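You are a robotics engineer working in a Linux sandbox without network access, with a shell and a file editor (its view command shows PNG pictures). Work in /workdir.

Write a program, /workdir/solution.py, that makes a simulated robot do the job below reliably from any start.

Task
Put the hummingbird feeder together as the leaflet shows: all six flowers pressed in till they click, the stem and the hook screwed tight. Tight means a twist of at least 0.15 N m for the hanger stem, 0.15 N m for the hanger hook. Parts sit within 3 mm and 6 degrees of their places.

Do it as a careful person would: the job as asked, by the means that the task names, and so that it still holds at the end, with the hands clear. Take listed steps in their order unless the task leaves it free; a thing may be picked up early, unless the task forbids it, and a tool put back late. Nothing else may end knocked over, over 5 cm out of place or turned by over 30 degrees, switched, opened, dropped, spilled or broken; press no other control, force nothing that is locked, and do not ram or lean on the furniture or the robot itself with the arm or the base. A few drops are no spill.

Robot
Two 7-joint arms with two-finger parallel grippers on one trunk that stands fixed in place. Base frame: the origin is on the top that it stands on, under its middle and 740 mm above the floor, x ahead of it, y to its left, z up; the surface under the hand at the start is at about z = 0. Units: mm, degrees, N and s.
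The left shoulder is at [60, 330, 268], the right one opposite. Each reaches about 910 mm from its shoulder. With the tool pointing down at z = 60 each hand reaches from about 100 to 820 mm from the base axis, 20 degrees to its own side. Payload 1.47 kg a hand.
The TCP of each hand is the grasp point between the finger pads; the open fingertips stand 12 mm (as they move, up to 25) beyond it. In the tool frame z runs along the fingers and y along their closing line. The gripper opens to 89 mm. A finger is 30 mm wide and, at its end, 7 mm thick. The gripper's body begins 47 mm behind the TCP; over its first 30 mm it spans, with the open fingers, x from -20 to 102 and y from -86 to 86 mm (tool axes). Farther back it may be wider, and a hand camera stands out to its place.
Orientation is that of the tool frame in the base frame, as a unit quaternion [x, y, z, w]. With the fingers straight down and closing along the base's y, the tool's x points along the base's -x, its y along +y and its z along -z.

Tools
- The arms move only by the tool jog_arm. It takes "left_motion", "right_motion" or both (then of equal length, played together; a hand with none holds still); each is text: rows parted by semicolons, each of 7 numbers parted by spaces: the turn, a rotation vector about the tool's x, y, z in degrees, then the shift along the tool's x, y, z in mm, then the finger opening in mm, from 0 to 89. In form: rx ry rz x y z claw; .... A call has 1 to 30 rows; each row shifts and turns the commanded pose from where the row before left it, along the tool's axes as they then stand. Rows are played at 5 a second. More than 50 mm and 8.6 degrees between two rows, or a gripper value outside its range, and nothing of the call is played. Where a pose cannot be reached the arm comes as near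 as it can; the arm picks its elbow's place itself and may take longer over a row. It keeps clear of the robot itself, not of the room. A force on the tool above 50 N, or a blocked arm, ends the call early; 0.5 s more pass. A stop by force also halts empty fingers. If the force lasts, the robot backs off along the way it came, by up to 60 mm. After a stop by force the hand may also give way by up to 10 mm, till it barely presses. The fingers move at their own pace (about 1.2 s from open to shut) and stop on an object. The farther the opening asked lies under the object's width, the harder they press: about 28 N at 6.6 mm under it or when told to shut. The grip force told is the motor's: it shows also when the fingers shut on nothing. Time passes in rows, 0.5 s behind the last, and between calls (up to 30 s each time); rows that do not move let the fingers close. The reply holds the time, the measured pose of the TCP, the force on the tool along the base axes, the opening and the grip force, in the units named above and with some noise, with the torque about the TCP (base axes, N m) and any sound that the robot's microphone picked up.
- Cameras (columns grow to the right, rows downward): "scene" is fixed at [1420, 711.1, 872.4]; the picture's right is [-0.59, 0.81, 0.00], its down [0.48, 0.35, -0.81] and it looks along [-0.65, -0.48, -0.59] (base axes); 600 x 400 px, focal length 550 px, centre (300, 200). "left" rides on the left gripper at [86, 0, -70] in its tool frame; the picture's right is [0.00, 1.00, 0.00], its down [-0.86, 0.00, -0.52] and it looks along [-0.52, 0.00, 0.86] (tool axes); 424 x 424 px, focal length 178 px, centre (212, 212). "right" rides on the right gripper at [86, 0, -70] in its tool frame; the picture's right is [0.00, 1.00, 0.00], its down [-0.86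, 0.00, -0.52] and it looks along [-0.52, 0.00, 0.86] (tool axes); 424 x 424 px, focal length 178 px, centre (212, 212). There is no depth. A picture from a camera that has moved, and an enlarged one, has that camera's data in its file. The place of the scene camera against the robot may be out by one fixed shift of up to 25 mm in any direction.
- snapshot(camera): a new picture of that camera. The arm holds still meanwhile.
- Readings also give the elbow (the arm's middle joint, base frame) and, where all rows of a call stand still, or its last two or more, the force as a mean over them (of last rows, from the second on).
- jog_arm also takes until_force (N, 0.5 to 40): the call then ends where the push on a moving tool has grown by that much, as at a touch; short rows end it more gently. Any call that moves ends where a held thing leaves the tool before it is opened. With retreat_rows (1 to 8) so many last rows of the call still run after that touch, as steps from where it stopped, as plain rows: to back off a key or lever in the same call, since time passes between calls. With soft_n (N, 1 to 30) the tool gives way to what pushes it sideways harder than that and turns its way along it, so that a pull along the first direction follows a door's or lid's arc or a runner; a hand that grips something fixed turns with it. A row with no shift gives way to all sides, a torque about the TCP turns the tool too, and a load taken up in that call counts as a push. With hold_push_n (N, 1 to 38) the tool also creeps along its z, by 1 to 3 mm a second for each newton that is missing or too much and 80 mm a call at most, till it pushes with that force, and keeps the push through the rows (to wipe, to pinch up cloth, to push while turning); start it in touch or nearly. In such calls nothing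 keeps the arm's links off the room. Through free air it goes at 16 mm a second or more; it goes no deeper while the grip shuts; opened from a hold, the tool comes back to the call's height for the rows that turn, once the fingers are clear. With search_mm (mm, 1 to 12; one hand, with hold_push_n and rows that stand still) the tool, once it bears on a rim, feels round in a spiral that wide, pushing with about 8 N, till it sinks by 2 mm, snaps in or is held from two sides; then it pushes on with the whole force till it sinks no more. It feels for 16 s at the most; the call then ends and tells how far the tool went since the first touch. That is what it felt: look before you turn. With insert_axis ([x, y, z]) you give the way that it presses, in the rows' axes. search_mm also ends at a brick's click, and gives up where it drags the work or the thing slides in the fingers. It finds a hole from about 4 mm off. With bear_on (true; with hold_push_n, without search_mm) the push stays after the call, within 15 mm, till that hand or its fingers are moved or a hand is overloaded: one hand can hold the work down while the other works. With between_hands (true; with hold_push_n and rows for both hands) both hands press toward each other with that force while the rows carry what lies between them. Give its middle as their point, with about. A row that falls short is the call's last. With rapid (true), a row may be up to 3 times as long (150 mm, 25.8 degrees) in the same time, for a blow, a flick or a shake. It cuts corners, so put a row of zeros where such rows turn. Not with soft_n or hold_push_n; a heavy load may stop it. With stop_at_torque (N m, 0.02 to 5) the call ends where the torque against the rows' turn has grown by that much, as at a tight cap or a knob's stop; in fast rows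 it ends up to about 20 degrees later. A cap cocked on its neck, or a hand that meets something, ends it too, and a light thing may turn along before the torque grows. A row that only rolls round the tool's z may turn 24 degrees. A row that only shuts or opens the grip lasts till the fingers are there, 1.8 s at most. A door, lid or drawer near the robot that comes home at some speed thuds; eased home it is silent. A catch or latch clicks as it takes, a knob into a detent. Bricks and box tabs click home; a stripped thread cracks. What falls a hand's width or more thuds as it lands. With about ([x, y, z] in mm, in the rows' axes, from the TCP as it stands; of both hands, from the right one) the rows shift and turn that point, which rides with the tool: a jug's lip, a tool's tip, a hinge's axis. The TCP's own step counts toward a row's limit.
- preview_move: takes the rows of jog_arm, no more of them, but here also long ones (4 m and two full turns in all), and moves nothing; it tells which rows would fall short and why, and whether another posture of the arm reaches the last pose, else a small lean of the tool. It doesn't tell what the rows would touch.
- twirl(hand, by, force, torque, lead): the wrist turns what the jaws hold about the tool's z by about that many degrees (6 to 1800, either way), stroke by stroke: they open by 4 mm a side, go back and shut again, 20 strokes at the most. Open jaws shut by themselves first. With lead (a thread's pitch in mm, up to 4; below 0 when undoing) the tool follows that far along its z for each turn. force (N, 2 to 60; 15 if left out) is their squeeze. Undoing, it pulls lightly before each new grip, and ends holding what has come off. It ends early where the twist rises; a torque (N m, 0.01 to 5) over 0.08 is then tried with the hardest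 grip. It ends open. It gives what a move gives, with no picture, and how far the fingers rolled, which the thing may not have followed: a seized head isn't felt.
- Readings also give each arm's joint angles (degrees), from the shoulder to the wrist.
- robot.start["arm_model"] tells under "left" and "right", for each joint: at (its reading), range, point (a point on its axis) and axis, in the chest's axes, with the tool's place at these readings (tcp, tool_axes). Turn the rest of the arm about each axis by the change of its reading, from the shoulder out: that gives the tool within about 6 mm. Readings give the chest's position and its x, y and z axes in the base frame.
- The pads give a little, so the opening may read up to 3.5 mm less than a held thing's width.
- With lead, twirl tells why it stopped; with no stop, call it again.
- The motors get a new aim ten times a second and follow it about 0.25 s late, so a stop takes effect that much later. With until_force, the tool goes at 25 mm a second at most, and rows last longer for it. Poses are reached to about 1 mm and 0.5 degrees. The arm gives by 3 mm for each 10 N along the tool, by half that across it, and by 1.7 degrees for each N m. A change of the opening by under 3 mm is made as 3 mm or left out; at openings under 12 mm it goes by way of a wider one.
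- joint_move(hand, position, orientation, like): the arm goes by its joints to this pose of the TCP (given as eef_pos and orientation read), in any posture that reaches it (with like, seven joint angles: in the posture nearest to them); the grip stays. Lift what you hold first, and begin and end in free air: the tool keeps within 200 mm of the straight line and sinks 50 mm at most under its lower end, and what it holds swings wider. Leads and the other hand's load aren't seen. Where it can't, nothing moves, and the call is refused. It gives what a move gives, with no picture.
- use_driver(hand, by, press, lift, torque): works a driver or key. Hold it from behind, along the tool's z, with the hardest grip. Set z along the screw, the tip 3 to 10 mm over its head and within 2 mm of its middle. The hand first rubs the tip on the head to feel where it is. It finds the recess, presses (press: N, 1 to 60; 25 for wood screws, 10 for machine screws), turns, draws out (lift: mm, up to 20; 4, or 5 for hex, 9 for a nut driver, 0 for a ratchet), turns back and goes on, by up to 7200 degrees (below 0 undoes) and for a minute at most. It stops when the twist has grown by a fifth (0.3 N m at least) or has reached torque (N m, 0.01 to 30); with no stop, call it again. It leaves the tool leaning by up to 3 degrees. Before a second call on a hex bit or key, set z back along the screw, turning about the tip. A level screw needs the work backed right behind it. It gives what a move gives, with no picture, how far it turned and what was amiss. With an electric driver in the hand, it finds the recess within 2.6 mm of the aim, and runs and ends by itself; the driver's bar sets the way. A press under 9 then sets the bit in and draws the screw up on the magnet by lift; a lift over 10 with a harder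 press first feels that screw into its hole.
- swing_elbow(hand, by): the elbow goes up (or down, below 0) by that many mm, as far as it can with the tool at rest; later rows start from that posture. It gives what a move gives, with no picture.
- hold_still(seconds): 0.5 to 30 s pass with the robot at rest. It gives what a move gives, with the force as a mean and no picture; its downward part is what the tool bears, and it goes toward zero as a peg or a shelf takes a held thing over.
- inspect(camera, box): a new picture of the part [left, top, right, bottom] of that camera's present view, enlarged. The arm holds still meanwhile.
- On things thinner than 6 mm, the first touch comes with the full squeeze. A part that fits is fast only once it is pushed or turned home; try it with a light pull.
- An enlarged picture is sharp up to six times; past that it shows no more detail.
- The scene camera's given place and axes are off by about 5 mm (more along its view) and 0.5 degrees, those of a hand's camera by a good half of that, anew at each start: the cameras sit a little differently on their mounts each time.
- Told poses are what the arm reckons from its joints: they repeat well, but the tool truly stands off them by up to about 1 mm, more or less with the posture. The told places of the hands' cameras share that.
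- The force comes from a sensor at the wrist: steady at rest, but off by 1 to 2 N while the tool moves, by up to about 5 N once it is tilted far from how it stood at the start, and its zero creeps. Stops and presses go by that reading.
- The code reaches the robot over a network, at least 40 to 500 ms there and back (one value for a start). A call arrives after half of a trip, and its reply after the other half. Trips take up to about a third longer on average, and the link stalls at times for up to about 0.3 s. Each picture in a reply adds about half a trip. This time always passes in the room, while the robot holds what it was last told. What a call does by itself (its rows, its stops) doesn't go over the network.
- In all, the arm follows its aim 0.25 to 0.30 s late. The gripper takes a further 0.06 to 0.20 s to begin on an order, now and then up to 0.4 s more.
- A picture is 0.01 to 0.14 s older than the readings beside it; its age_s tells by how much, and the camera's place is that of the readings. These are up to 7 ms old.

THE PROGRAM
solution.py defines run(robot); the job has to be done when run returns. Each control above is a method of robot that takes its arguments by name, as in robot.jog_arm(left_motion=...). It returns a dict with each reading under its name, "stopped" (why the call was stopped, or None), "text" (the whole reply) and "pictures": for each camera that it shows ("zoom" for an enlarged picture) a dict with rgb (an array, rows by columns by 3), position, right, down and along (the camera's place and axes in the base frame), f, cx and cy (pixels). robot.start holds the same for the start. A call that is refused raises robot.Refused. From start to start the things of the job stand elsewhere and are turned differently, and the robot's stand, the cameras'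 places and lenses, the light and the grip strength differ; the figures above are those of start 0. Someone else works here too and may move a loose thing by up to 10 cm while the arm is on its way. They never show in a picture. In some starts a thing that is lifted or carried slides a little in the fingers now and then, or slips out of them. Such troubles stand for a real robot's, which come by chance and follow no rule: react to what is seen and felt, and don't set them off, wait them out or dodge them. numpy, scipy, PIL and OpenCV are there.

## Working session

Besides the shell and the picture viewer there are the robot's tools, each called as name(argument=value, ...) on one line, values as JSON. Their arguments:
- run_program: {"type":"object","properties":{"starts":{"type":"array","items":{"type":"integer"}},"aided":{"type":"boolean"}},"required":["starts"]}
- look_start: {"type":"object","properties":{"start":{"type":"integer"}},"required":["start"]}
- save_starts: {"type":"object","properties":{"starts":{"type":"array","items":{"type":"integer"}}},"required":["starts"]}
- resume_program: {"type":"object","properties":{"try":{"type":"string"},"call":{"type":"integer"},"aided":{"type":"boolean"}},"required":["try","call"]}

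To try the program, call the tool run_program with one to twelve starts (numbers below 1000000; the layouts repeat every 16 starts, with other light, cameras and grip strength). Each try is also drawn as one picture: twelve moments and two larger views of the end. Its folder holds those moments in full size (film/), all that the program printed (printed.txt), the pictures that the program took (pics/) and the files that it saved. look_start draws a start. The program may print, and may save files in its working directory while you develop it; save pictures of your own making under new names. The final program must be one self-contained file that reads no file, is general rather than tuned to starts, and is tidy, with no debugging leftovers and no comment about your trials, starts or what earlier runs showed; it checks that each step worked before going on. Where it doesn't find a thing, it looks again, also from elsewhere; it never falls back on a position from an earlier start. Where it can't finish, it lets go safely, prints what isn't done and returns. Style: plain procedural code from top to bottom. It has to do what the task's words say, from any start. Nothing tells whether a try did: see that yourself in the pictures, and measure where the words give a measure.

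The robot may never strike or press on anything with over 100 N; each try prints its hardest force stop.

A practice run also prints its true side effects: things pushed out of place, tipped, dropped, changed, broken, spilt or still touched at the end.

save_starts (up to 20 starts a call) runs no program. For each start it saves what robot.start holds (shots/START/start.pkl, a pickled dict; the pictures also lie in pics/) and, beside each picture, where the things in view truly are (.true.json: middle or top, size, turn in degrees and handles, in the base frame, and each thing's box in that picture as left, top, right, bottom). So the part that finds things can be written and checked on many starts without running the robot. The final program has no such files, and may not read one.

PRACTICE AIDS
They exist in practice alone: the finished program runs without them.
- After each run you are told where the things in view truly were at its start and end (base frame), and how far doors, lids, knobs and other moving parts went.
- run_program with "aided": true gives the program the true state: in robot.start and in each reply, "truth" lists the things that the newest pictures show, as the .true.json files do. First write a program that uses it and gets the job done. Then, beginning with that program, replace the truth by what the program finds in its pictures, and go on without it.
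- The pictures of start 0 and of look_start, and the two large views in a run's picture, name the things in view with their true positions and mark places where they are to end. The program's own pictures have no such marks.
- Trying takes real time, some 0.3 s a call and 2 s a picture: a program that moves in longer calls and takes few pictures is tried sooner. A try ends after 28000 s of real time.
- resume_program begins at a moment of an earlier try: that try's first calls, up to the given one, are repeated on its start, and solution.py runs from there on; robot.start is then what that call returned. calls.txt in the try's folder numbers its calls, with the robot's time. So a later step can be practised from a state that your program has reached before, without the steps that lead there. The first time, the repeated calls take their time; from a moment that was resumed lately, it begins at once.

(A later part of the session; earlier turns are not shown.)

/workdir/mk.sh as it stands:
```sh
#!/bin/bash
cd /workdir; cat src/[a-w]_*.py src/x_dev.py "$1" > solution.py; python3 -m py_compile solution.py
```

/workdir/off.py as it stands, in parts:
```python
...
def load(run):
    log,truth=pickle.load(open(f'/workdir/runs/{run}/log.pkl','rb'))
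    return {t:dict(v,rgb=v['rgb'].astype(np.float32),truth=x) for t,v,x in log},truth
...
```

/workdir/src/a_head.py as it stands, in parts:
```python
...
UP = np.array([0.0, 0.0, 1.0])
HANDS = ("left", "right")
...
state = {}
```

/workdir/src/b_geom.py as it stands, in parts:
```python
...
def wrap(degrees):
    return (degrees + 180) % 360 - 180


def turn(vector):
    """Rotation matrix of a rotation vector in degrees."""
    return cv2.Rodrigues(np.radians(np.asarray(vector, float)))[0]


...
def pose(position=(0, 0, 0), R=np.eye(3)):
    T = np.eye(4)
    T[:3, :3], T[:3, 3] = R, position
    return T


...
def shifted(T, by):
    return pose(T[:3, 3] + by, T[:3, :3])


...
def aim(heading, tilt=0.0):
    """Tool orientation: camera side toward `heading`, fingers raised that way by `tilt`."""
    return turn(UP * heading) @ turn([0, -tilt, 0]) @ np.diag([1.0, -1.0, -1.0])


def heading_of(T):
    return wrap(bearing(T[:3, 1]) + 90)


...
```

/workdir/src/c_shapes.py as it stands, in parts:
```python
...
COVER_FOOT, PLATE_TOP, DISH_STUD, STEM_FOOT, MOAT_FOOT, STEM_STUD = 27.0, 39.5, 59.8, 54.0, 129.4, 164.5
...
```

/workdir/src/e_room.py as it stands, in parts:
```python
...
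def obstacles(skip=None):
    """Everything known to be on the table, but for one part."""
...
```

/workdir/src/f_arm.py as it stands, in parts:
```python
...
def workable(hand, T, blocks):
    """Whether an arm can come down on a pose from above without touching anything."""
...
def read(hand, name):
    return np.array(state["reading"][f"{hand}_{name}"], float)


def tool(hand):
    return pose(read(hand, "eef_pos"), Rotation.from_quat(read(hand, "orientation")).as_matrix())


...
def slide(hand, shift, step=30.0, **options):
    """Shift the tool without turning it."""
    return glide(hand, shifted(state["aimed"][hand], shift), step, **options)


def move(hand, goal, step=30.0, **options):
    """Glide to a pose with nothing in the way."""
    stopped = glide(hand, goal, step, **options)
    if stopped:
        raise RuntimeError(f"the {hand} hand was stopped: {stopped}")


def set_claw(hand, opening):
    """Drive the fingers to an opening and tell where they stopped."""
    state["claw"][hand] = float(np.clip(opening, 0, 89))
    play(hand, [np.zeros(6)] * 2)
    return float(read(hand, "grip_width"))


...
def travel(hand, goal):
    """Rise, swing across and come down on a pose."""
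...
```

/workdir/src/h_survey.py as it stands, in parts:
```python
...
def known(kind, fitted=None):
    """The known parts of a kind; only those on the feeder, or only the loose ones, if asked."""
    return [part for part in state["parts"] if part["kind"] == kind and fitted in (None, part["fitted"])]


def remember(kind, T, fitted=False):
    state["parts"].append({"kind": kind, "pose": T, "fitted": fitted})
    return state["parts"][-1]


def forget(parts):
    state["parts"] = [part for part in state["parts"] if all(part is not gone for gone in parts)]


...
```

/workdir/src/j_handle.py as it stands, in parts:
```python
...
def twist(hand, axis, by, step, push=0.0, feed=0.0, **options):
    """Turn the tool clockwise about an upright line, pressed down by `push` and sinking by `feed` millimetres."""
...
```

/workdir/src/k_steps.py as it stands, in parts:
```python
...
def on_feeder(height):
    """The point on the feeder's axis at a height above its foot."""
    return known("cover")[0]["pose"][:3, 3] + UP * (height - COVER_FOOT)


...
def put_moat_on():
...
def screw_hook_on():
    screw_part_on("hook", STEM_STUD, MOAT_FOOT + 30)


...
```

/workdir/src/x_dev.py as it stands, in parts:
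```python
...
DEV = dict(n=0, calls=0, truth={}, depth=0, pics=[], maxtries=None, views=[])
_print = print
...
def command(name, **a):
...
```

```bash
cd /workdir && cat src/i_*.py src/j_*.py
```

```text
# ---------------------------------------------------------------- choosing how to hold a part
# A grasp is the tool's pose in the part's frame, the width gripped, a cost, and a name for its family:
# the grasps of a family differ only by a turn about the part's axis.

@cache
def grasps(kind):
    found = []
    for (height, width, dislike), tilt, aside, (deep, shallowness) in product(
            GRIPS[kind], range(-168, 181, 12), (0, -8, 8), ((3, 3), (6, 1), (11, 0), (16, 0.2))):
        for heading in range(0, 360, 15):
            R = aim(heading, tilt)
            G = pose(height * UP - R @ [aside, 0, finger_reach(width) - deep], R)
            found.append((G, width, dislike + shallowness + abs(aside) / 4, (height, tilt, aside, deep)))
    return found


def final_grasps(kind):
    """The grasps with which a part can be put on the feeder: from straight above if it is screwed or heavy."""
    height = GRIPS[kind][0][0]
    if kind in SCREWED:
        return [grasp for grasp in grasps(kind) if grasp[3] == (height, 0, 0, 16)]
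    if kind == "cover":
        return [grasp for grasp in grasps(kind) if grasp[3] == (height, 0, 0, 6)]
    return [grasp for grasp in grasps(kind) if grasp[3][0] == height and -12 <= grasp[3][1] <= 60]


def rough_grasps(part):
    """Grasps from above on any two opposite spots of a part, good only for taking it out of a tight place."""
    points = apply(part["pose"], np.vstack(SHAPES[part["kind"]]))
    found = []
    for heading in range(0, 360, 10):
        R = turn(UP * heading)
        local = points @ R
        for x, z in product(local[:, 0].mean() + np.arange(-24, 25, 4), np.arange(points[:, 2].min() + 1.5, points[:, 2].max() - 4, 1.5)):
            between = local[abs(local[:, 0] - x) < 15]
            gripped = between[between[:, 2] > z]
            if len(gripped) < 20 or not 15 < np.ptp(gripped[:, 1]) < 70 or np.ptp(between[:, 1]) > np.ptp(gripped[:, 1]) + 1:
                continue
            low, high = gripped[:, 1].min(), gripped[:, 1].max()
            a, b = gripped[gripped[:, 1] < low + 0.5], gripped[gripped[:, 1] > high - 0.5]
            skew = np.linalg.norm(a[:, None, ::2] - b[:, ::2], axis=2).min() / (high - low)
            edge, deep = max(abs(side[:, 0] - x).min() for side in (a, b)), min(side[:, 2].max() for side in (a, b)) - z
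            if skew < 0.3 and edge < 12:
                width = round(high - low)
                T = pose(R @ [x, (low + high) / 2, z + finger_reach(width)], aim(heading))
                found.append((inverse(part["pose"]) @ T, width, 12 * skew + edge / 4 + 1.5 * max(0, 4 - deep), None))
    return found


def fits_hand(kind, grasp):
    """Whether the fingers close on the place meant, with the rest of the part out of their way."""
    G, width = grasp[:2]
    return distances(np.vstack(SHAPES[kind]), hand_blocks(G, width)).min() > -1.4


def tightness(T, opening, blocks):
    """A cost that grows as the hand at a pose comes close to things; infinite if it would touch them."""
    gap = distances(apply(T, hand_points(opening)), blocks).min()
    return 1.5 * max(0, 5 - gap) if gap > 1 else np.inf


def near(blocks, point, radius=220):
    return [one for one in blocks if distances([point], [one])[0] < radius]


def best_grasp(hand, part, choices, further_cost):
    """The best of some grasps with which a hand can take a part where it lies; None if there is none."""
    kind, P = part["kind"], part["pose"]
    if span(P[:3, 3], shoulder(hand)) > 880:
        return None
    blocks = obstacles(part) + [floor(lowest(kind, P))]
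    close = near(blocks, middle_of(part))
    leans = [angle(P[:3, :3] @ G[:3, 2], -UP) for G, *_ in choices]
    queue = sorted((grasp[2] + lean / 15, k, False) for k, (grasp, lean) in enumerate(zip(choices, leans)) if lean < 50)
    while queue:
        cost, k, rated = heapq.heappop(queue)
        T = P @ choices[k][0]
        if rated:
            if workable(hand, T, blocks) and workable(hand, backed(T, 45), blocks):
                return choices[k]
            continue
        cost += tightness(T, choices[k][1] + 7, close) + abs(wrap(heading_of(T) - bearing(T[:3, 3] - shoulder(hand)))) / 120
        cost += sum(6 for failed in state["failed grasps"]
                    if span(failed[:3, 3], T[:3, 3]) < 25 and abs(failed[:3, 1] @ T[:3, 1]) > 0.9)
        if cost < np.inf and fits_hand(kind, choices[k]):
            cost += further_cost(choices[k])
            if cost < np.inf:
                heapq.heappush(queue, (cost, k, True))
    return None


def peeking(T, kind):
    """The pose, behind and above a placing pose, from which the camera sees past the held part."""
    back = 0 if kind == "cover" else 35 + BOUNDS[kind][0][0]
    return shifted(T, turn(UP * heading_of(T)) @ [-back, 0, 40])


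def placing(hand, kind, held, width, target, roll=0):
    """The cost and the tool pose of setting a held part at a pose, turned about the vertical as suits best."""
    blocks = obstacles()
    close = near(blocks, target[:3, 3])
    options = []
    for yaw in range(0, 360, 15):
        T = pose(target[:3, 3], turn(UP * yaw) @ target[:3, :3]) @ inverse(held)
        if np.linalg.norm(T[:3, 3] - 247 * T[:3, 2] - shoulder(hand)) < 725:
            away = wrap(heading_of(T) - bearing(T[:3, 3] - shoulder(hand)) - roll)
            options.append((abs(away) / 60 + tightness(T, width + 6, close), yaw, T))
    for cost, _, T in sorted(options):
        if cost < np.inf and workable(hand, T, blocks) and workable(hand, peeking(T, kind), blocks):
            return cost, T
    return np.inf, None


def meeting(giver, kind, given, width, takings):
    """A grasp for the other hand, and a pose of the part in the air at which both arms can hold it."""
    taker, blocks, giving = OTHER[giver], obstacles(), hand_blocks(given, width + 8)
    feeder = known("dish")[0]["pose"][:3, 3]
    places = [np.array([x, y, 230.0]) for x, y in product((540, 620), (40, 130, 220)) if span(feeder, np.array([x, y, 0])) > 140]
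    options = []
    for grasp in takings:
        gap = min(distances(apply(backed(grasp[0], by), hand_points(grasp[1] + 12)), giving).min() for by in (0, 20))
        if gap > 5 and fits_hand(kind, grasp):
            for place, heading, tilt in product(places, range(0, 360, 30), (0, 30)):
                M = pose(place, aim(heading, tilt)) @ inverse(grasp[0])
                strain = [angle((M @ G)[:3, 2], aim(bearing(place - shoulder(hand)), 45)[:, 2])
                          for hand, G in ((giver, given), (taker, grasp[0]))]
                if max(strain) < 75:
                    options.append((sum(strain) / 20 + grasp[2] + max(0, 12 - gap), len(options), grasp, M))
    for _, _, grasp, M in sorted(options)[:40]:
        if all(workable(hand, T, blocks) for hand, T in ((giver, M @ given), (giver, backed(M @ given, 60)),
                                                         (taker, M @ grasp[0]), (taker, backed(M @ grasp[0], 55)))):
            return grasp, M
    return None


def free_places(kind):
    """Places on the peg board where a part can be set down, those within reach of both arms first."""
    board, blocks = state["fixtures"]["board"], obstacles()
    places = apply(board, list(product(range(-135, -5, 20), range(-110, 111, 20), [32])))
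    room = distances(places, [one for one in blocks if one[1][0] < 160])
    scores = np.minimum(room, 60 if kind in ("flower", "hook") else 75) + np.minimum(distances(places, [leaflet_face()]), 130) / 4
    scores -= np.linalg.norm(places - shoulder("right"), axis=1) / 15
    return [places[k] - 22 * UP for k in np.argsort(-scores)[:8] if room[k] > 25]


# ---------------------------------------------------------------- taking and carrying parts

def holds(hand):
    """Whether the fingers still stand on the part that they took."""
    held = state["held"][hand]
    return held is not None and read(hand, "grip_width") > max(held["width"] - 6, 1.0)


def grip(hand, kind, T, grasp):
    """Bring the open fingers round a part and close them on it."""
    G, width = grasp[:2]
    goal = T @ G
    move(hand, backed(goal, (goal[:3, 3] - state["aimed"][hand][:3, 3]) @ goal[:3, 2] - 3))
    bumped = glide(hand, goal, 5, until_force=5) and np.linalg.norm(tool(hand)[:3, 3] - goal[:3, 3]) > 2.5
    if bumped or not max(width - 6, 1.0) < set_claw(hand, width - 11) < width + 4:
        state["failed grasps"].append(goal)
        set_claw(hand, width + 7)
        move(hand, backed(state["aimed"][hand], 45))
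        raise RuntimeError(f"the {hand} hand did not get hold of the {kind}")
    held = inverse(tool(hand)) @ T
    held[1, 3] = inverse(G)[1, 3]
    state["held"][hand] = {"kind": kind, "pose": held, "width": width, "rest": T}


def pick(hand, part, grasp):
    """Go to a part, see that it is still there, and lift it."""
    kind = part["kind"]
    park(OTHER[hand])
    set_claw(hand, grasp[1] + 7)
    travel(hand, backed(part["pose"] @ grasp[0], 45))
    view = portrait(hand, part)
    T = refine([view], kind, part["pose"], (2, 2, 0.2, 0.5, 0.5, 3), reach=3)
    if kind != "cover":
        forget([part])
    if agreement([view], kind, T) < 0.65 * USUAL_AGREEMENT.get(kind, 0.8):
        raise RuntimeError(f"the {kind} is no longer where it was")
    grip(hand, kind, T, grasp)
    forget([part])
    move(hand, shifted(state["aimed"][hand], 30 * UP), 10)


def let_go(hand, away=45 * UP):
    """Open the fingers a little, and draw the hand off."""
    set_claw(hand, state["held"][hand]["width"] + 6)
    state["held"][hand] = None
    move(hand, shifted(state["aimed"][hand], away), 15)


def set_down(hand, places):
    """Put a held part down on the first of some places that will do, lying as it lay."""
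    held = state["held"][hand]
    kind, rest = held["kind"], pose(R=held["rest"][:3, :3])
    for place in places:
        target = shifted(rest, place - UP * lowest(kind, rest))
        T = placing(hand, kind, held["pose"], held["width"], shifted(target, 6 * UP))[1]
        if T is not None:
            travel(hand, shifted(T, 15 * UP))
            slide(hand, -26 * UP, 4, until_force=3)
            if kind == "cover":
                remember(kind, tool(hand) @ held["pose"])
            return let_go(hand)
    raise RuntimeError(f"there is no room to put the {kind} down")


def measure_held(hand, other_eyes=()):
    """See how the held part really sits in the fingers."""
    if not holds(hand):
        raise RuntimeError(f"the {state['held'][hand]['kind']} has slipped out of the {hand} hand")
    held, now = state["held"][hand], tool(hand)
    kind, T = held["kind"], now @ held["pose"]
    views = [portrait(eye, {"kind": kind, "pose": T}) for eye in (hand, *other_eyes)]
    across = unit(np.cross(now[:3, 1], T[:3, 2]))
    frame = np.column_stack([across, np.cross(T[:3, 2], across), T[:3, 2]])
    snug = refine(views, kind, T, (0.6, 0.6, 0.3, 1, 1.5, 20), frame, reach=2.5)
    slid = refine(views, kind, T, (5, 0.6, 5, 1, 15, 20), frame, reach=8)
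    T = slid if agreement(views, kind, slid) > agreement(views, kind, snug) + 0.04 else snug
    held["pose"] = inverse(now) @ T


def hand_over(giver, takings):
    """Pass the held part to the other hand, in the air."""
    taker, held = OTHER[giver], state["held"][giver]
    kind = held["kind"]
    measure_held(giver)
    plan = meeting(giver, kind, inverse(held["pose"]), held["width"], takings)
    if plan is None:
        raise RuntimeError(f"the {kind} cannot be handed over")
    grasp, M = plan
    set_claw(taker, grasp[1] + 12)
    travel(giver, M @ inverse(held["pose"]))
    travel(taker, backed(M @ grasp[0], 55))
    measure_held(giver)
    part = {"kind": kind, "pose": tool(giver) @ held["pose"]}
    T = refine([portrait(taker, part)], kind, part["pose"], (1.5, 1.5, 0.5, 1, 1, 3), reach=3)
    grip(taker, kind, T, grasp)
    state["held"][taker]["rest"] = upright(T)
    let_go(giver, -60 * tool(giver)[:3, 2])
    measure_held(taker, [giver])
    park(giver)


def fetch(parts, targets):
    """Get one of some parts into a hand that can put it at one of some poses; return the hand and that pose."""
    kind = parts[0]["kind"]
    hands = ("right",) if kind in ("cover", *SCREWED) else HANDS
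    finals, costs = final_grasps(kind), {}

    def placing_cost(hand, k, grasp):
        G, width, _, family = grasp
        if (hand, k, family) not in costs:
            costs[hand, k, family] = placing(hand, kind, inverse(G), width, targets[k])[0]
        return costs[hand, k, family]

    for hand, k, part in product(hands, range(len(targets)), parts):
        grasp = best_grasp(hand, part, finals, lambda grasp: placing_cost(hand, k, grasp))
        if grasp:
            pick(hand, part, grasp)
            return hand, targets[k]
    for hand, part in product(hands[::-1], parts if kind in SCREWED or parts[0]["pose"][2, 2] < 0 else []):
        takings = [grasp for grasp in finals if grasp[3][1:3] == (0, 0) and placing_cost(hand, 0, grasp) < np.inf]
        grasp = best_grasp(OTHER[hand], part, grasps(kind),
                           lambda grasp: 0 if meeting(OTHER[hand], kind, *grasp[:2], takings) else np.inf)
        if grasp:
            pick(OTHER[hand], part, grasp)
            hand_over(OTHER[hand], takings)
            return hand, targets[0]
    for hand, part in product(HANDS, parts):
        grasp = best_grasp(hand, part, rough_grasps(part), lambda grasp: 0)
        if grasp:
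            pick(hand, part, grasp)
            set_down(hand, free_places(kind))
            raise RuntimeError(f"the {kind} had to be taken out into the open first")
    raise RuntimeError(f"the {kind} cannot be gripped where it lies")


def over(hand, foot):
    """The tool pose nearest to the present one that holds the part upright with its foot at a point."""
    held = state["held"][hand]["pose"]
    return pose(foot, upright(state["aimed"][hand] @ held)[:3, :3]) @ inverse(held)


def present(hand, target, roll=0):
    """Carry the held part to where the camera sees both it and its place."""
    held = state["held"][hand]
    T = placing(hand, held["kind"], held["pose"], held["width"], target, roll)[1]
    if T is None:
        raise RuntimeError(f"the {held['kind']} cannot be brought to its place")
    travel(hand, shifted(peeking(T, held["kind"]), UP * 25 * (held["kind"] in ("cover", "moat"))))
    measure_held(hand)


def lower(hand, point, depth, force=3.0):
    """Lower the held part from just above a point until it touches; tell how deep below the point its foot came."""
    move(hand, over(hand, point + 3 * UP), 12)
    slide(hand, -(depth + 3) * UP, 2.5 if depth < 12 else 5, until_force=force)
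    if not holds(hand):
        raise RuntimeError(f"the {state['held'][hand]['kind']} has slipped out of the {hand} hand")
    return point[2] - (tool(hand) @ state["held"][hand]["pose"])[2, 3]


def feel_in(hand, point, depth, enough, force=3.0):
    """Lower the held part into or onto its place, trying round about if it lands on the rim."""
    for offset in [0 * UP, *circle(1.2, 4), *circle(2.4, 7, 45)]:
        if lower(hand, point + offset, depth, force) > enough:
            return
        slide(hand, UP * max(3, point[2] + 3 - (tool(hand) @ state["held"][hand]["pose"])[2, 3]))
    raise RuntimeError(f"the {state['held'][hand]['kind']} does not go into its place")


def find_stud(hand, top, skip=None):
    """Measure where the end of a threaded stud is."""
    view = prepared(close_up(hand, top, 50), "stud", top, skip)
    T = refine([view], "stud", pose(top), STANDING, reach=5)
    if agreement([view], "stud", T) < 0.5:
        raise RuntimeError("the stud is not to be seen in its place")
    return T[:3, 3]


# ---------------------------------------------------------------- screwing

def twist(hand, axis, by, step, push=0.0, feed=0.0, **options):
    """Turn the tool clockwise about an upright line, pressed down by `push` and sinking by `feed` millimetres."""
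    start = state["aimed"][hand]
    count = int(abs(by) / step) + 1
    poses = [start, shifted(start, -push * UP)]
    for share in np.arange(1, count + 1) / count:
        poses.append(pose(axis - (push + feed * share) * UP, turn(-UP * by * share)) @ shifted(start, -axis))
    steps = [inverse(a) @ b for a, b in zip(poses, poses[1:])]
    rows = [np.concatenate([turn_vector(T[:3, :3]) * ([0, 0, 1] if step > 8 else 1), T[:3, 3]]) for T in steps]
    return play(hand, rows, loaded=True, **options)


def borne(hand):
    """The upward force on the tool at rest."""
    command("hold_still", seconds=0.6)
    return read(hand, "force")[2]


def start_thread(hand, stud):
    """Set the held part on a stud and turn it until a light pull shows that the thread has caught."""
    for offset in [0 * UP, 0 * UP, *circle(1.3, 4), *circle(2.2, 4, 45)]:
        axis = stud + offset
        move(hand, over(hand, axis + 5 * UP), 12)
        twist(hand, axis, -150 - read(hand, "joint angles")[6], 8)
        free = borne(hand)
        lower(hand, axis, 6)
        twist(hand, axis, 300, 8, push=4, feed=0.8)
        slide(hand, 8 * UP, 2, loaded=True)
        if borne(hand) < free - 1.0:
            slide(hand, -4 * UP, 2, loaded=True)
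            return axis
    raise RuntimeError(f"the thread of the {state['held'][hand]['kind']} does not catch")


def grip_anew(hand, axis, part):
    """Let go of a part on its thread, roll the hand back as far as it may go, and grip again."""
    kind, now = part["kind"], state["aimed"][hand]
    width, room = GRIPS[kind][0][1], read(hand, "joint angles")[6] + 160
    set_claw(hand, 42 if kind == "hook" else width + 10)
    move(hand, pose([*axis[:2], now[2, 3]], aim(heading_of(now))))
    twist(hand, axis, -(room // 180 * 180 if kind == "hook" else room), 23)
    found = set_claw(hand, 0)
    if found < 1:
        forget([part])
    if not max(width - 6, 1.0) < found < width + 4:
        raise RuntimeError(f"the {kind} is not felt on its stud")


def tighten(hand, axis):
    """Bear down, so that the feeder stays put, and turn by small steps; tell whether a firm twist was held."""
    command("hold_still", seconds=0.6)
    slack, push = read(hand, "ft_torque")[2], 0
    for count in range(22):
        more = 13 if count == 0 else 5 if count == 12 else 0
        push += more
        twist(hand, axis, 3.5, 8, push=more)
        command("hold_still", seconds=0.5)
        torque = read(hand, "ft_torque")[2] - slack
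        if torque > FIRM_TWIST or (count > 6 and torque < 0.08):
            break
    slide(hand, push * UP, loaded=True)
    return torque > FIRM_TWIST


def screw_tight(hand, part, axis):
    """Turn a part that is on its thread until it resists a twist well above the one asked."""
    for _ in range(22):
        grip_anew(hand, axis, part)
        by = 160 - read(hand, "joint angles")[6]
        if not twist(hand, axis, by, 12, push=5, feed=by / 330, stop_at_torque=0.12):
            slide(hand, 5 * UP, loaded=True)
            continue
        if read(hand, "joint angles")[6] > 80:
            grip_anew(hand, axis, part)
        if tighten(hand, axis):
            set_claw(hand, 42)
            return move(hand, shifted(tool(hand), 70 * UP))
    raise RuntimeError(f"the {part['kind']} does not come tight")
```

```bash
cd /workdir && cat src/k_*.py src/x_dev.py; cat ed.py
```

```text
# ---------------------------------------------------------------- the steps of the leaflet

def on_feeder(height):
    """The point on the feeder's axis at a height above its foot."""
    return known("cover")[0]["pose"][:3, 3] + UP * (height - COVER_FOOT)


def put_cover_on():
    if not known("cover"):
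        survey()
    cover, dish = known("cover")[0], known("dish")[0]
    set_claw("right", 89)
    locate("right", cover)
    calibrate("right", cover)
    state.setdefault("cover's place", cover["pose"][:3, 3])
    if span(cover["pose"][:3, 3], dish["pose"][:3, 3]) < 150:
        fetch([cover], [pose(state["cover's place"] + 6 * UP)])
        raise RuntimeError("the cover had to be taken off the dish first")
    locate("right", dish)
    foot = dish["pose"][:3, 3]
    hand, target = fetch([cover], [pose(foot + COVER_FOOT * UP)])
    present(hand, target)
    feel_in(hand, foot + DISH_STUD * UP - 8 * UP, DISH_STUD - COVER_FOOT - 4, DISH_STUD - COVER_FOOT - 11, 4)
    find_stud(hand, foot + DISH_STUD * UP)
    remember("cover", upright(tool(hand) @ state["held"][hand]["pose"]), True)
    let_go(hand)


def set_flowers():
    if "left" not in state["calibrated"]:
        locate("left", known("cover")[0])
        calibrate("left", known("cover")[0])
    for _ in range(10):
        set_claw("left", 89)
        holes = open_holes("left")
        if len(known("flower", True)) == 6:
            return
        if not holes:
            raise RuntimeError("no hole of the cover is seen open")
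        flowers = sorted(find("flower"), key=lambda part: span(middle_of(part), on_feeder(0)))
        holes.sort(key=lambda hole: -span(hole, shoulder("left")))
        hand, target = fetch(flowers, [pose(hole - 6.5 * UP) for hole in holes])
        present(hand, target)
        hole = target[:3, 3] + 4.3 * UP
        view = prepared(close_up(hand, hole, 70), "cover", hole)
        seen = [at_height(view, pixel, hole[2]) for pixel in view["marks"]]
        seen = [place for place in seen if span(place, hole) < 8]
        if not seen:
            raise RuntimeError("the hole is not to be seen in its place")
        feel_in(hand, seen[0] + 2.2 * UP, 6, 3.5, 7)
        let_go(hand)
    raise RuntimeError("the flowers do not stay in their holes")


def press_flowers():
    set_claw("right", 0)
    open_holes("right")
    if len(known("flower", True)) < 6:
        set_flowers()
        open_holes("right")
    if len(known("flower", True)) < 6:
        raise RuntimeError("not all six flowers are seen in their holes")
    seated = on_feeder(PLATE_TOP + 14.5 + finger_reach(0))[2]
    for count, flower in enumerate(known("flower", True)):
        before = on_feeder(0)
        if count:
            locate("right", known("cover")[0])
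        if span(before, on_feeder(0)) > 20:
            raise RuntimeError("the feeder has been moved")
        above = pose([*flower["pose"][:2, 3], seated + 15], aim(bearing(before - shoulder("right"))))
        travel("right", above)
        for force in (18, 28, 39):
            slide("right", UP * (seated - 25 - state["aimed"]["right"][2, 3]), 3, until_force=force)
            if "snap" in state["reading"]["text"]:
                break
        if abs(tool("right")[2, 3] - seated) > 3.5:
            raise RuntimeError("a flower does not go down into its hole")


def screw_stem_on():
    screw_part_on("stem", DISH_STUD, STEM_FOOT)


def put_moat_on():
    set_claw("left", 89)
    locate("left", known("cover")[0])
    hand, target = fetch(find("moat"), [pose(on_feeder(MOAT_FOOT))])
    present(hand, target)
    stem = known("stem", True)[0]
    T = refine([portrait(hand, stem)], "stem", stem["pose"], STANDING)
    top = apply(T, (STEM_STUD - STEM_FOOT) * UP)
    feel_in(hand, top, STEM_STUD - MOAT_FOOT + 3, STEM_STUD - MOAT_FOOT - 3)
    remember("moat", upright(tool(hand) @ state["held"][hand]["pose"]), True)
    let_go(hand)


def screw_hook_on():
    screw_part_on("hook", STEM_STUD, MOAT_FOOT + 30)


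def screw_part_on(kind, stud_height, foot_height):
    set_claw("right", 89)
    locate("right", known("cover")[0])
    if known(kind, True):
        axis, part = on_feeder(0), known(kind, True)[0]
        part["pose"] = part["pose"] @ pose(R=turn(60 * UP))
        set_claw("right", 42)
        travel("right", pose(on_feeder(foot_height + GRIPS[kind][0][0] + 12), aim(bearing(part["pose"][:3, 0]) % 180 - 60)))
    else:
        hand, target = fetch(find(kind), [pose(on_feeder(stud_height))])
        present(hand, target, 120)
        axis = start_thread(hand, find_stud(hand, on_feeder(stud_height), (known("stem", True) or [None])[0]))
        state["held"][hand] = None
        part = remember(kind, pose(on_feeder(foot_height)), True)
    screw_tight("right", part, axis)


# ---------------------------------------------------------------- the job

def free_hands():
    """Put down whatever a hand still holds, and take both hands clear."""
    for hand in HANDS:
        if not holds(hand):
            state["held"][hand] = None
            if read(hand, "grip_width") > state["claw"][hand] + 1.5:
                set_claw(hand, read(hand, "grip_width") + 12)
    for hand in sorted(HANDS, key=holds):
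        if holds(hand):
            kind = state["held"][hand]["kind"]
            set_down(hand, [state["cover's place"]] if kind == "cover" else free_places(kind))
        park(hand)


def attempt(step, tries):
    """Try a step until it works, with free hands and a new look round after trouble."""
    for count in range(tries):
        try:
            if count:
                free_hands()
            if count % 2 == 0 and count:
                survey()
            step()
            return True
        except (RuntimeError, state["robot"].Refused) as trouble:
            print(f"Trouble: {trouble}.")
    return False


def begin(robot):
    start = robot.start
    state.update({"robot": robot, "reading": start, "chest": np.array(start["chest position"], float),
                  "fixtures": {}, "parts": [], "failed grasps": [], "calibrated": set()})
    state["arms"] = {hand: {key: np.array(value, float) for key, value in start["arm_model"][hand].items()} for hand in HANDS}
    state["aimed"] = {hand: tool(hand) for hand in HANDS}
    state["claw"] = {hand: 89.0 for hand in HANDS}
    state["held"] = {hand: None for hand in HANDS}
    state["mount"] = {hand: np.zeros(6) for hand in HANDS}
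    state["white"] = {hand: np.ones(3) for hand in HANDS}


STEPS = [(survey, 2, "find the parts"), (put_cover_on, 5, "put the cover on"), (set_flowers, 12, "set the flowers in their holes"),
         (press_flowers, 4, "press the flowers in"), (screw_stem_on, 6, "screw the stem tight"),
         (put_moat_on, 6, "put the moat on"), (screw_hook_on, 7, "screw the hook tight")]


def run(robot):
    begin(robot)
    undone = list(STEPS)
    while undone and attempt(*undone[0][:2]):
        undone.pop(0)
    attempt(free_hands, 2)
    print("Not done: " + ", ".join(text for _, _, text in undone) + "." if undone else "The feeder is put together.")

# ======== dev only
import pickle, os, traceback, time as _time
from PIL import Image
np.set_printoptions(precision=1, suppress=True, linewidth=220)
DEV = dict(n=0, calls=0, truth={}, depth=0, pics=[], maxtries=None, views=[])
_print = print
def print(*a, **k):
    if DEV.get('quiet'): return
    with open('log.txt', 'a') as f: _print(*a, file=f)
    if str(a[0]).startswith(('Trouble', 'Not', 'The', 'undone')): _print(now_(), *a)
def pp(T): return '%s tilt %.1f' % (np.round(T[:3, 3], 1).tolist(), angle(T[:3, 2], UP))
def now_(): return '[c%d t%.0f]' % (DEV['calls'], state['reading']['time'])
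_command = command
def command(name, **a):
    DEV['calls'] += 1
    r = _command(name, **a)
    if r.get('truth'):
        DEV['truth'] = r['truth']
        for t in r['truth']:
            if 'leaflet' in t['name'] and np.abs(np.array(t['centre']) - DEV.setdefault('leaf', t['centre'])).max() > 1.5:
                DEV['leaf'] = t['centre']; print('The leaflet moved', t['centre'], t['yaw'])
    if r.get('stopped') and DEV.get('loud', True):
        h = 'left' if 'left_motion' in a or a.get('hand') == 'left' else 'right'
        print('     stop', now_(), r['stopped'][:22], 'torque' if 'torque' in r['stopped'] else 'force' if 'force on the tool changed' in r['stopped'] else r['stopped'][22:], tool(h)[:3, 3], 'F', r[h + '_force'], 'Tz', r[h + '_ft_torque'][2])
    if name == 'hold_still' and a['seconds'] == 0.5: print('      Tz', r['right_ft_torque'][2], 'Fz', r['right_force'][2], 'z %.1f' % tool('right')[2, 3], 'j7', r['right_joint angles'][6])
    if 'heard' in r.get('text', ''): print('     ', now_(), [l for l in r['text'].split('\n') if 'heard' in l])
    return r
def truth_near(kind, p):
    c = [t for t in DEV['truth'] if kind in t['name']]
    if not c: return ''
    t = min(c, key=lambda t: np.linalg.norm(np.array(t['centre']) - p))
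    return ' TRUE d=%s tilt %s' % (p - t['centre'], t['tilt'])
def overlay(v, kind, T):
    im = np.clip(v['rgb'], 0, 255).astype(np.uint8)
    if T is not None:
        for q in np.round(outline(v, SHAPES[kind], T)[1]).astype(int): im[q[1]-1:q[1]+1, q[0]-1:q[0]+1] = (0, 0, 255)
    for q in np.round(v.get('marks', [])).astype(int): im[max(q[1]-2,0):q[1]+2, max(q[0]-2,0):q[0]+2] = (0, 255, 255)
    return im
def keep(tag, views, kind, T, T0=None):
    DEV['n'] += 1
    Image.fromarray(np.hstack([overlay(v, kind, T) for v in views])).save('d%03d_%s.jpg' % (DEV['n'], tag), quality=88)
    with open('views.pkl', 'ab') as f:
        pickle.dump((DEV['n'], tag, kind, T0, T, [{k: (np.clip(x, 0, 255).round().astype(np.uint8) if k == 'rgb' else x) for k, x in v.items() if k not in ('tint', 'mask', 'hidden')} for v in views], [dict(p) for p in state['parts']], DEV['truth']), f)
_refine = refine
def refine(views, kind, T, *a, **k):
    out = _refine(views, kind, T, *a, **k); DEV['last'] = (views, kind, T, out); return out
def traced(name, after=None):
    f = globals()[name]
    def g(*a, **k):
        DEV['last'] = None; t0 = _time.process_time()
        try: out = f(*a, **k)
        except RuntimeError as e:
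            if DEV.get('last') and after and not getattr(e, 'kept', 0):
                v, kind, T0, T = DEV['last']; keep('FAIL_' + name, v, kind, T, T0); e.kept = 1
                print('  ', now_(), name, 'FAILED', 'd%03d' % DEV['n'], 'agree %.2f' % agreement(v, kind, T))
            raise
        text = after(out, *a) if after else ''
        if text is not None: print('  ', now_(), name, text, ('cpu %.0f' % (_time.process_time() - t0)) if _time.process_time() - t0 > 6 else '')
        return out
    globals()[name] = g
def fitted_(tag, T=None):
    if not DEV.get('last'): return 'nothing'
    v, kind, T0, T1 = DEV['last']; T = T1 if T is None else T; keep(tag + '_' + kind, v, kind, T, T0)
    return 'd%03d %s %s agree %.2f moved %s' % (DEV['n'], kind, pp(T), agreement(v, kind, T), T[:3, 3] - T0[:3, 3])
def _exam(out, hand, colour, point):
    p = state['parts'][-1]
    if DEV.get('last') and p is not DEV.get('lastpart') and not p['fitted'] and span(middle_of(p), point) < 70:
        DEV['lastpart'] = p; v = DEV['last'][0]; keep('exam_' + p['kind'], v, p['kind'], p['pose'])
        return 'd%03d %s %s agree %.2f' % (DEV['n'], p['kind'], pp(p['pose']), agreement(v, p['kind'], p['pose'])) + truth_near(p['kind'], middle_of(p))
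    if DEV.get('last'): keep('exam_none', DEV['last'][0], 'flower', None)
    return 'NOTHING at %s d%03d' % (point, DEV['n'])
def _held(out, hand, *a):
    h = state['held'][hand]; T = tool(hand) @ h['pose']; v, kind, T0, _ = DEV['last']; keep('held_' + kind, v, kind, T, T0)
    return 'd%03d %s agree %.2f shift(tool) %s axis change %.1f w %.1f' % (DEV['n'], kind, agreement(v, kind, T), tool(hand)[:3, :3].T @ (T[:3, 3] - T0[:3, 3]), angle(T[:3, 2], T0[:3, 2]), read(hand, 'grip_width')) + truth_near(kind, apply(T, MIDDLES[kind]))
def _stock(hand, view, centre, f=take_stock):
    keep('stock', [view], 'flower', None); return f(hand, view, centre)
take_stock = _stock
traced('survey', lambda out: str({k: (T[:2, 3].tolist(), round(bearing(T[:3, 0]))) for k, T in state['fixtures'].items()}) + str([(p['kind'], p['pose'][:2, 3].round().tolist()) for p in state['parts']]))
traced('locate', lambda out, h, p: h + ' ' + fitted_('locate') + truth_near(p['kind'], middle_of(p)))
traced('calibrate', lambda out, h, p: '%s %s ' % (h, np.round(state['mount'][h], 2).tolist()) + fitted_('cal'))
traced('examine', _exam)
traced('measure_held', _held)
traced('pick', lambda out, h, p, g: '%s %s w %.1f hd %.0f tl %.0f ' % (h, g[3], read(h, 'grip_width'), heading_of(tool(h)), angle(tool(h)[:3, 2], -UP)) + fitted_('pick'))
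traced('find_stud', lambda out, *a: fitted_('stud'))
traced('lower', lambda out, h, p, *a: '%s depth %.1f hd %.0f tl %.0f' % (p, out, heading_of(tool(h)), angle(tool(h)[:3, 2], -UP)))
traced('borne', lambda out, h: '%.2f z %.1f j7 %.0f' % (out, tool(h)[2, 3], read(h, 'joint angles')[6]))
traced('twist', lambda out, h, ax, by, *a: None if by < 5 else 'by %.0f z %.1f j7 %.0f F %s T %s w %.1f' % (by, tool(h)[2, 3], read(h, 'joint angles')[6], read(h, 'force'), state['reading'][h + '_ft_torque'], read(h, 'grip_width')))
traced('open_holes', lambda out, h: 'open %d filled %s' % (len(out), len(known('flower', True))))
traced('hand_over'); traced('set_down'); traced('tighten', lambda out, *a: str(out))
_attempt = attempt
_free = free_hands
def free_hands():
    DEV['k'] = DEV.get('k', 0) + 1
    with open('state_free%d.pkl' % DEV['k'], 'wb') as f: pickle.dump((DEV['calls'], {k: v for k, v in state.items() if k != 'robot'}, state['robot'].start['pictures']), f)
    print('   ', now_(), 'free_hands', DEV['k']); return _free()
def attempt(step, tries):
    print('==', now_(), step.__name__)
    with open('state_%s.pkl' % step.__name__, 'wb') as f: pickle.dump((DEV['calls'], {k: v for k, v in state.items() if k != 'robot'}, state['robot'].start['pictures']), f)
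    return _attempt(step, min(tries, DEV['maxtries'] or tries))
def resume_at(robot, folder, name):
    calls, st, pictures = pickle.load(open('/workdir/runs/%s/state_%s.pkl' % (folder, name), 'rb'))
    state.update(st, robot=robot); robot.start = dict(robot.start, pictures=pictures); DEV['calls'] = calls
    undone = STEPS[[s[0].__name__ for s in STEPS].index(name):]
    while undone and attempt(*undone[0][:2]): undone.pop(0)
    attempt(free_hands, 2); print('undone', [s[2] for s in undone])
import re
def sub(f,old,new,n=1):
    p='/workdir/src/'+f; s=open(p).read(); assert old in s,(f,old[:60]); open(p,'w').write(s.replace(old,new) if n==0 else s.replace(old,new,n))
def fun(f,name,new):
    p='/workdir/src/'+f; s=open(p).read(); m=re.search(r'^(@cache\n)?def %s\(.*?(?=\n\n\n|\Z)'%name,s,re.S|re.M); assert m,name
    tail=s[m.end():] or '\n'
    open(p,'w').write(s[:m.start()]+new.strip('\n')+tail if new else s[:m.start()].rstrip('\n')+tail)
```

```bash
cd /workdir && cat runs/026_start0/printed.txt | cut -c1-900; echo; cat runs/025_start0/printed.txt | cut -c1-1500; echo; cat runs/027_start0/printed.txt | cut -c1-600; cat runs/027_start0/log.txt | cut -c1-250 | tail -30
```

```text
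way 110
left force [-6.2  4.5 25.7] 11
collar (170.0, 125.0)
touch 154.4
TOP rel0 -45.0 zero 0.00 -0.02/19N/z154.1/s0/d0/h0 0.03/16N/z153.9/s1/d0/h0 0.04/19N/z154.2/s5/d0/h0 0.06/16N/z154.1/s7/d0/h0 0.05/18N/z154.3/s10/d0/h0
touch 154.4
TOP rel0 -35.0 zero -0.00 0.04/36N/z154.2/s-1/d0/h0 0.09/23N/z145.2/s-1/d0/h0 0.08/24N/z145.0/s0/d0/h0 0.10/24N/z144.5/s1/d2/h0 0.06/22N/z143.5/s2/d2/h0
before hook (156.0, 121.0) 104
Traceback (most recent call last):
  File "solution.py", line 1831, in run
    screw_hook_on()
    ~~~~~~~~~~~~~^^
  File "solution.py", line 1609, in screw_hook_on
    screw_part_on("hook", STEM_STUD, MOAT_FOOT + 30)
    ~~~~~~~~~~~~~^^^^^^^^^^^^^^^^^^^^^^^^^^^^^^^^^^^
  File "solution.py", line 1614, in screw_part_on
    locate("right", known("cover")[0])
    ~~~~~~^^^^^^^^^^^^^^^^^^^^^^^^^^^^
  File "solution.py", line 1735, in g
    try: out = f(*a, **k)
               ~^^^^^^^^^
  File "solution.py", line 983, in locate
    view = portrait(hand, dict(part, pose=rough))
  File "solution.py", line 802, in portrait
    return prepared(close_up(hand, middle_of(part), size), part["kind"], middle_of(part), part)
                    ~~~~~~~~^^^^^^^^^^^^^^^^^^^^^^^^^^^^^
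  File "solution.py", line 710, in close_up
    view = as_view(hand, state["robot"].start["pictures"][hand])
                         ~~~~~~~~~~~~~~~~~~~~~~~~~~~~~~~~^^^^^^
KeyError: 'right'

way 110
left force [-5.3  5.1 25.9] 11
B rel0 -52.0 zero -0.01 0.01/0N/z137.9/s5/d0 0.06/-0N/z137.9/s7/d0 0.11/0N/z138.1/s7/d0 0.12/0N/z138.1/s8/d0 0.08/0N/z138.1/s8/d0 0.11/0N/z138.1/s8/d0 0.02/0N/z138.1/s8/d0 0.15/0N/z138.1/s8/d1
cont 3 (170.0, 126.0) (167.0, 123.0) None 87.9 [-0.   0.1  0.1]
cont 6 (167.0, 123.0) (166.0, 122.0) None 88.3 [-0.   0.1  0.2]
cont 12 (166.0, 122.0) (165.0, 121.0) None 89.1 [0.  0.1 0.1]
cont 23 (165.0, 121.0) (163.0, 119.0) None 88.2 [-0.1  0.1  0.1]
(165.0, 121.0)
time: 414.5
left_eef_pos: [532.4, 63.5, 64.4]
left_orientation: [0.693, -0.492, 0.435, 0.298]
left_force: [4.4, -0.6, 20.3]
left_mean force: [4.38, -0.47, 20.44]
left_ft_torque: [-0.47, 0.09, -0.48]
left_grip_width: 0.0
left_finger_force: 21.7
left_joint angles: [10.1, 25.1, 4.9, 129.6, 109.8, 49.9, -155.0]
left_elbow: [228.0, 295.0, 511.0]
right_eef_pos: [550.8, -7.0, 138.8]
right_orientation: [0 (162.0, 118.0) [ 4.4 -0.6 20.3]

way 110
left force [-6.3  4.6 25.8] 11
collar (170.0, 125.0)
before hook (170.0, 125.0) 18
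Traceback (most recent call last):
  File "solution.py", line 1831, in run
    screw_hook_on()
    ~~~~~~~~~~~~~^^
  File "solution.py", line 1609, in screw_hook_on
    screw_part_on("hook", STEM_STUD, MOAT_FOOT + 30)
    ~~~~~~~~~~~~~^^^^^^^^^^^^^^^^^^^^^^^^^^^^^^^^^^^
  File "solution.py", line 1623, in screw_part_on
    axis = start_thread(hand, find_stud(hand, on_feeder(stud_height), (known("stem", True) or [None])[0]))
                              ~~~~~~~~~^^^^^^^^^^^^^^^^^^^^^^^^^^^^^^^^^^^^^^^^^^^^^^^^^^^^^^^^^^^^^^^^^^
  File "solution.py", line 1735, in g
    try: out = f(*a, **k)
               ~^^^^^^^^^
  File "solution.py", line 1426, in find_stud
    raise RuntimeError("the stud is not to be seen in its place")
RuntimeError: the stud is not to be seen in its place
     stop [c9 t301] stopped in row 5 (left force [526.9  65.9  64.8] F [4.4, -0.6, -0.8] Tz -0.5
   [c12 t307] twist by 69 z 138.8 j7 93 F [ 0.3 -0.4  0.1] T [-0.01, 0.07, 0.17] w 19.8 
   [c24 t323] locate right d001 cover [554.4, -5.1, 30.0] tilt 0.0 agree 0.94 moved [ 0.  -0.1 -0. ] TRUE d=[ 0.4  0.9 -1.2] tilt 0 
   [c32 t337] examine d003 flower [663.9, 431.0, 12.0] tilt 1.3 agree 0.95 TRUE d=[ 0.  -0.2  1.5] tilt 0 
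   [c36 t344] examine d004 hook [715.7, 270.9, 12.3] tilt 86.8 agree 0.83 TRUE d=[ 0.4 -0.7  1.8] tilt 87 
   [c40 t352] examine d005 flower [599.2, 165.7, 12.0] tilt 2.4 agree 0.95 TRUE d=[-0.3 -0.3  1.6] tilt 0 
   [c44 t359] examine d006 flower [569.5, 440.1, 12.8] tilt 1.0 agree 0.95 TRUE d=[ 0.4 -0.1  2.3] tilt 0 
   [c48 t366] examine d007 flower [438.8, 152.7, 5.5] tilt 58.7 agree 0.91 TRUE d=[ 0.7 -0.3  2.5] tilt 58 
   [c52 t373] examine d008 flower [363.6, 298.0, 12.5] tilt 0.7 agree 0.95 TRUE d=[-0.3 -0.   2.1] tilt 0 
   [c56 t380] examine d009 flower [373.7, 193.1, 15.0] tilt 58.8 agree 0.96 TRUE d=[-1.2 -0.1  2. ] tilt 59 
   [c60 t386] examine d010 moat [480.1, 296.0, 12.1] tilt 0.5 agree 0.97 TRUE d=[-0.  -0.1  2.1] tilt 0 
   [c68 t401] pick left (5.6, -84, -8, 6) w 22.0 hd -16 tl 3 d011 hook [715.4, 270.5, 12.1] tilt 86.3 agree 0.89 moved [-0.3 -0.4 -0.1] 
   [c69 t401] measure_held d012 hook agree 0.93 shift(tool) [0.1 0.3 0.2] axis change 0.4 w 22.0 TRUE d=[ 0.  -0.6  1.2] tilt 87 
   [c75 t414] measure_held d013 hook agree 0.92 shift(tool) [ 0.1 -0.1 -0.1] axis change 0.1 w 22.0 TRUE d=[-1.3  1.3  0.1] tilt 31 
   [c83 t425] measure_held d014 hook agree 0.87 shift(tool) [ 0.4  0.2 -0.3] axis change 0.8 w 4.9 TRUE d=[ 0.2  0.5 -0.4] tilt 31 
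   [c85 t434] hand_over  
   [c87 t437] measure_held d015 hook agree 0.88 shift(tool) [ 0.1  0.1 -0. ] axis change 0.4 w 4.9 TRUE d=[ 0.4  0.6 -0.4] tilt 1 
   [c88 t437] find_stud FAILED d016 agree 0.27
```

View /workdir/start0/pics/000_scene.png

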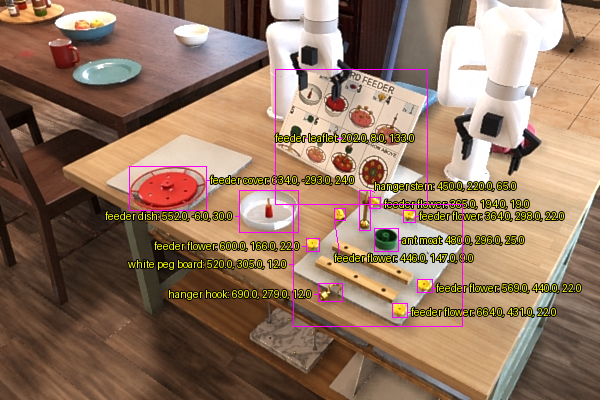

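```bash
cd /workdir && cat > e.py <<'EOF'
def yaws():
    r = command('snapshot', camera='scene'); y = {t['name'].split()[1]: t['yaw'] for t in r['truth']}
    DEV['hk'] = y.get('hook', np.nan); return y.get('stem', np.nan), y.get('dish', np.nan)
def tz(n=4):
    t = []
    for _ in range(n): command("hold_still", seconds=0.5001); t.append(read('right', "ft_torque")[2])
    return np.mean(t)
def series(tag, axis, push, n, by=5):
    z = tz(6); f0 = read('right', 'force')[2]; s0, d0 = yaws(); h0 = DEV['hk']; out = []
    for k in range(n):
        twist('right', axis, by, 8, push=push if k == 0 else 0)
        t0 = read('right', 'ft_torque')[2]
        t = tz(); s, d = yaws()
        out.append('%.2f(%.2f)/%.0fN/s%.0f/d%.0f/h%.0f' % (t - z, t0 - z, read('right', 'force')[2] - f0, wrap(s0 - s), wrap(d0 - d), wrap(h0 - DEV['hk'])))
        if t - z > 0.3: break
    _print(tag, 'rel0', wrap(d0 - s0), 'zero %.2f' % z, ' '.join(out))
def regrip(axis, z, j7):
    set_claw('right', 30); move('right', pose([*axis[:2], z], aim(heading_of(state['aimed']['right']))))
    twist('right', axis, j7 - read('right', 'joint angles')[6], 23); set_claw('right', 0)
def steady(axis):
    set_claw('left', 0); blocks = obstacles()
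    for way in range(140, 30, -10):
        R = aim(way + 180, 62); tip = axis * [1, 1, 0] + turn(UP * way) @ [60, 0, 39.5]
        T = pose(tip - R @ [-15, 0, 24.3], R); A = shifted(T, turn(UP * way) @ [60, 0, 30])
        if workable('left', T, blocks) and workable('left', A, blocks): break
    _print('way', way)
    travel('left', A); move('left', shifted(T, 8 * UP))
    slide('left', -14 * UP, 3, until_force=3); slide('left', -14 * UP, 3, loaded=True)
    command('hold_still', seconds=0.6); _print('left force', read('left', 'force'), DEV['calls'])
    return A
def run(robot):
    calls, st, pictures = pickle.load(open('/workdir/runs/023_start0/state_screw_stem_on.pkl', 'rb'))
    state.update(st, robot=robot, reading=robot.start); state['aimed'] = {h: tool(h) for h in HANDS}; state['claw']['right'] = 9; robot.start = dict(robot.start, pictures=pictures)
    axis = np.array([552.4, -4.1, 60])
    regrip(axis, 138, 20)
    A = steady(axis)
    twist('right', axis, 69, 6); _print('collar', yaws())
    set_claw('right', 42); move('right', shifted(tool('right'), 70 * UP))
    slide('left', 25 * UP, loaded=True); move('left', A)
    remember('stem', pose(on_feeder(STEM_FOOT)), True); forget(known('stem', False))
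    put_moat_on()
    _print('before hook', yaws(), DEV['calls'])
    screw_hook_on()
def tighten(hand, axis):
    _print('tighten at', DEV['calls'], yaws(), read('right', 'joint angles'))
    pickle.dump((DEV['calls'], {k: v for k, v in state.items() if k != 'robot'}, state['robot'].start['pictures'], axis), open('state_tighten.pkl', 'wb'))
    slide(hand, 5 * UP, loaded=True)
    series('HOOK push 0', axis, 0, 5)
    series('HOOK push 20', axis, 20, 14); slide(hand, 20 * UP, loaded=True); return True
EOF
./mk.sh e.py
```

```text
(no output)
```

resume_program(try="023_start0", call=155, aided=true)

```text
start 0: the program ran to its end; ended at 726 s after 299 calls; force stops 0; side effects: none; picture: runs/028_start0/film.png
truly, at the start (base frame, mm): feeder dish middle [552.0, -6.0, 30.0], turned 171.0 degrees; feeder cover middle [634.0, -293.0, 24.0], turned 106.0 degrees; ant moat middle [480.0, 296.0, 25.0], turned 151.0 degrees; feeder flower middle [600.0, 166.0, 22.0], turned 27.0 degrees; feeder flower middle [569.0, 440.0, 22.0], turned 136.0 degrees; feeder flower middle [364.0, 298.0, 22.0], turned 148.0 degrees; feeder flower middle [365.0, 194.0, 19.0], turned 84.0 degrees; feeder flower middle [446.0, 147.0, 9.0], turned -106.0 degrees; feeder flower middle [664.0, 431.0, 22.0], turned 134.0 degrees; hanger stem middle [450.0, 220.0, 65.0], turned 90.0 degrees; hanger hook middle [690.0, 279.0, 12.0], turned -108.0 degrees; feeder leaflet middle [202.0, 8.0, 133.0], turned 81.0 degrees; white peg board middle [520.0, 305.0, 12.0], turned 90.0 degrees
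truly, at the end (base frame, mm): feeder dish middle [553.0, -9.0, 30.0], turned 31.0 degrees; feeder cover middle [552.0, -10.0, 41.0], turned -5.0 degrees; ant moat middle [552.0, -9.0, 144.0], turned 12.0 degrees; feeder flower middle [600.0, 166.0, 22.0], turned 27.0 degrees; feeder flower middle [569.0, 440.0, 22.0], turned 136.0 degrees; feeder flower middle [364.0, 298.0, 22.0], turned 148.0 degrees; feeder flower middle [365.0, 194.0, 19.0], turned 84.0 degrees; feeder flower middle [446.0, 147.0, 9.0], turned -106.0 degrees; feeder flower middle [664.0, 431.0, 22.0], turned 134.0 degrees; hanger stem middle [553.0, -9.0, 109.0], turned 59.0 degrees; hanger hook middle [553.0, -9.0, 186.0], turned 48.0 degrees; feeder leaflet middle [202.0, 8.0, 133.0], turned 81.0 degrees; white peg board middle [520.0, 305.0, 12.0], turned 90.0 degrees; white cutting board middle [537.0, -344.0, 5.0], turned 95.0 degrees
way 110
left force [-5.3  5.1 25.9] 11
collar (170.0, 125.0)
before hook (170.0, 126.0) 76
tighten at 166 (130.0, 86.0) [ 52.8  26.4 -24.2  87.9  11.2  68.   64.8]
HOOK push 0 rel0 -44.0 zero -0.01 0.00(0.01)/-0N/s5/d5/h5 0.00(0.00)/-0N/s9/d10/h10 0.01(0.00)/0N/s15/d15/h15 0.00(0.01)/-0N/s19/d20/h20 0.00(0.00)/-0N/s24/d25/h25
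HOOK push 20 rel0 -45.0 zero -0.01 0.07(0.16)/22N/s2/d1/h5 0.09(0.19)/22N/s4/d1/h9 0.11(0.23)/22N/s7/d2/h15 0.13(0.27)/21N/s9/d2/h19 0.17(0.33)/20N/s12/d2/h24 0.14(0.28)/20N/s16/d5/h30 0.17(0.30)/20N/s20/d8/h34 0.19(0.36)/20N/s22/d8/h39 0.18(0.32)/20N/s25/d10/h44 0.18(0.31)/20N/s30/d14/h49 0.17(0.26)/20N/s34/d18/h54 0.17(0.30)/20N/s38/d22/h59 0.18(0.32)/21N/s43/d26/h64 0.18(0.32)/19N/s47/d31/h69
```

```bash
cd /workdir
python3 - <<'EOF'
s=open('/workdir/e.py').read()
s=s[:s.index('def run(robot)')]
s+='''def run(robot):
    calls, st, pictures = pickle.load(open('/workdir/runs/023_start0/state_screw_stem_on.pkl', 'rb'))
    state.update(st, robot=robot, reading=robot.start); state['aimed'] = {h: tool(h) for h in HANDS}; state['claw']['right'] = 9; robot.start = dict(robot.start, pictures=pictures)
    axis = np.array([552.4, -4.1, 60])
    s, d = yaws(); _print('start', wrap(d - s), s, d)
    set_claw('right', 30); move('right', pose([*axis[:2], 162], aim(heading_of(state['aimed']['right']))))
    twist('right', axis, -150 - read('right', 'joint angles')[6], 23); _print('w', set_claw('right', 9))
    slide('right', -14 * UP, 3, until_force=3); _print('touch', tool('right')[2, 3])
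    for push in (12, 5, 5, 5, 5):
        slide('right', -push * UP, 5, loaded=True)
        for step in (3, 6):
            st = twist('right', axis, 29, step, stop_at_torque=0.3)
            t, f = read('right', 'ft_torque')[2], read('right', 'force')
            s, d = yaws(); _print(step, 'F', f, 'T %.2f' % t, 'z %.1f' % tool('right')[2, 3], 'w', read('right', 'grip_width'), 'rel', wrap(d - s), 'dish', d, 'j7', read('right', 'joint angles')[6], st)
    slide('right', 60 * UP, loaded=True)
'''
open('/workdir/e.py','w').write(s)
EOF
./mk.sh e.py
```

```text
(no output)
```

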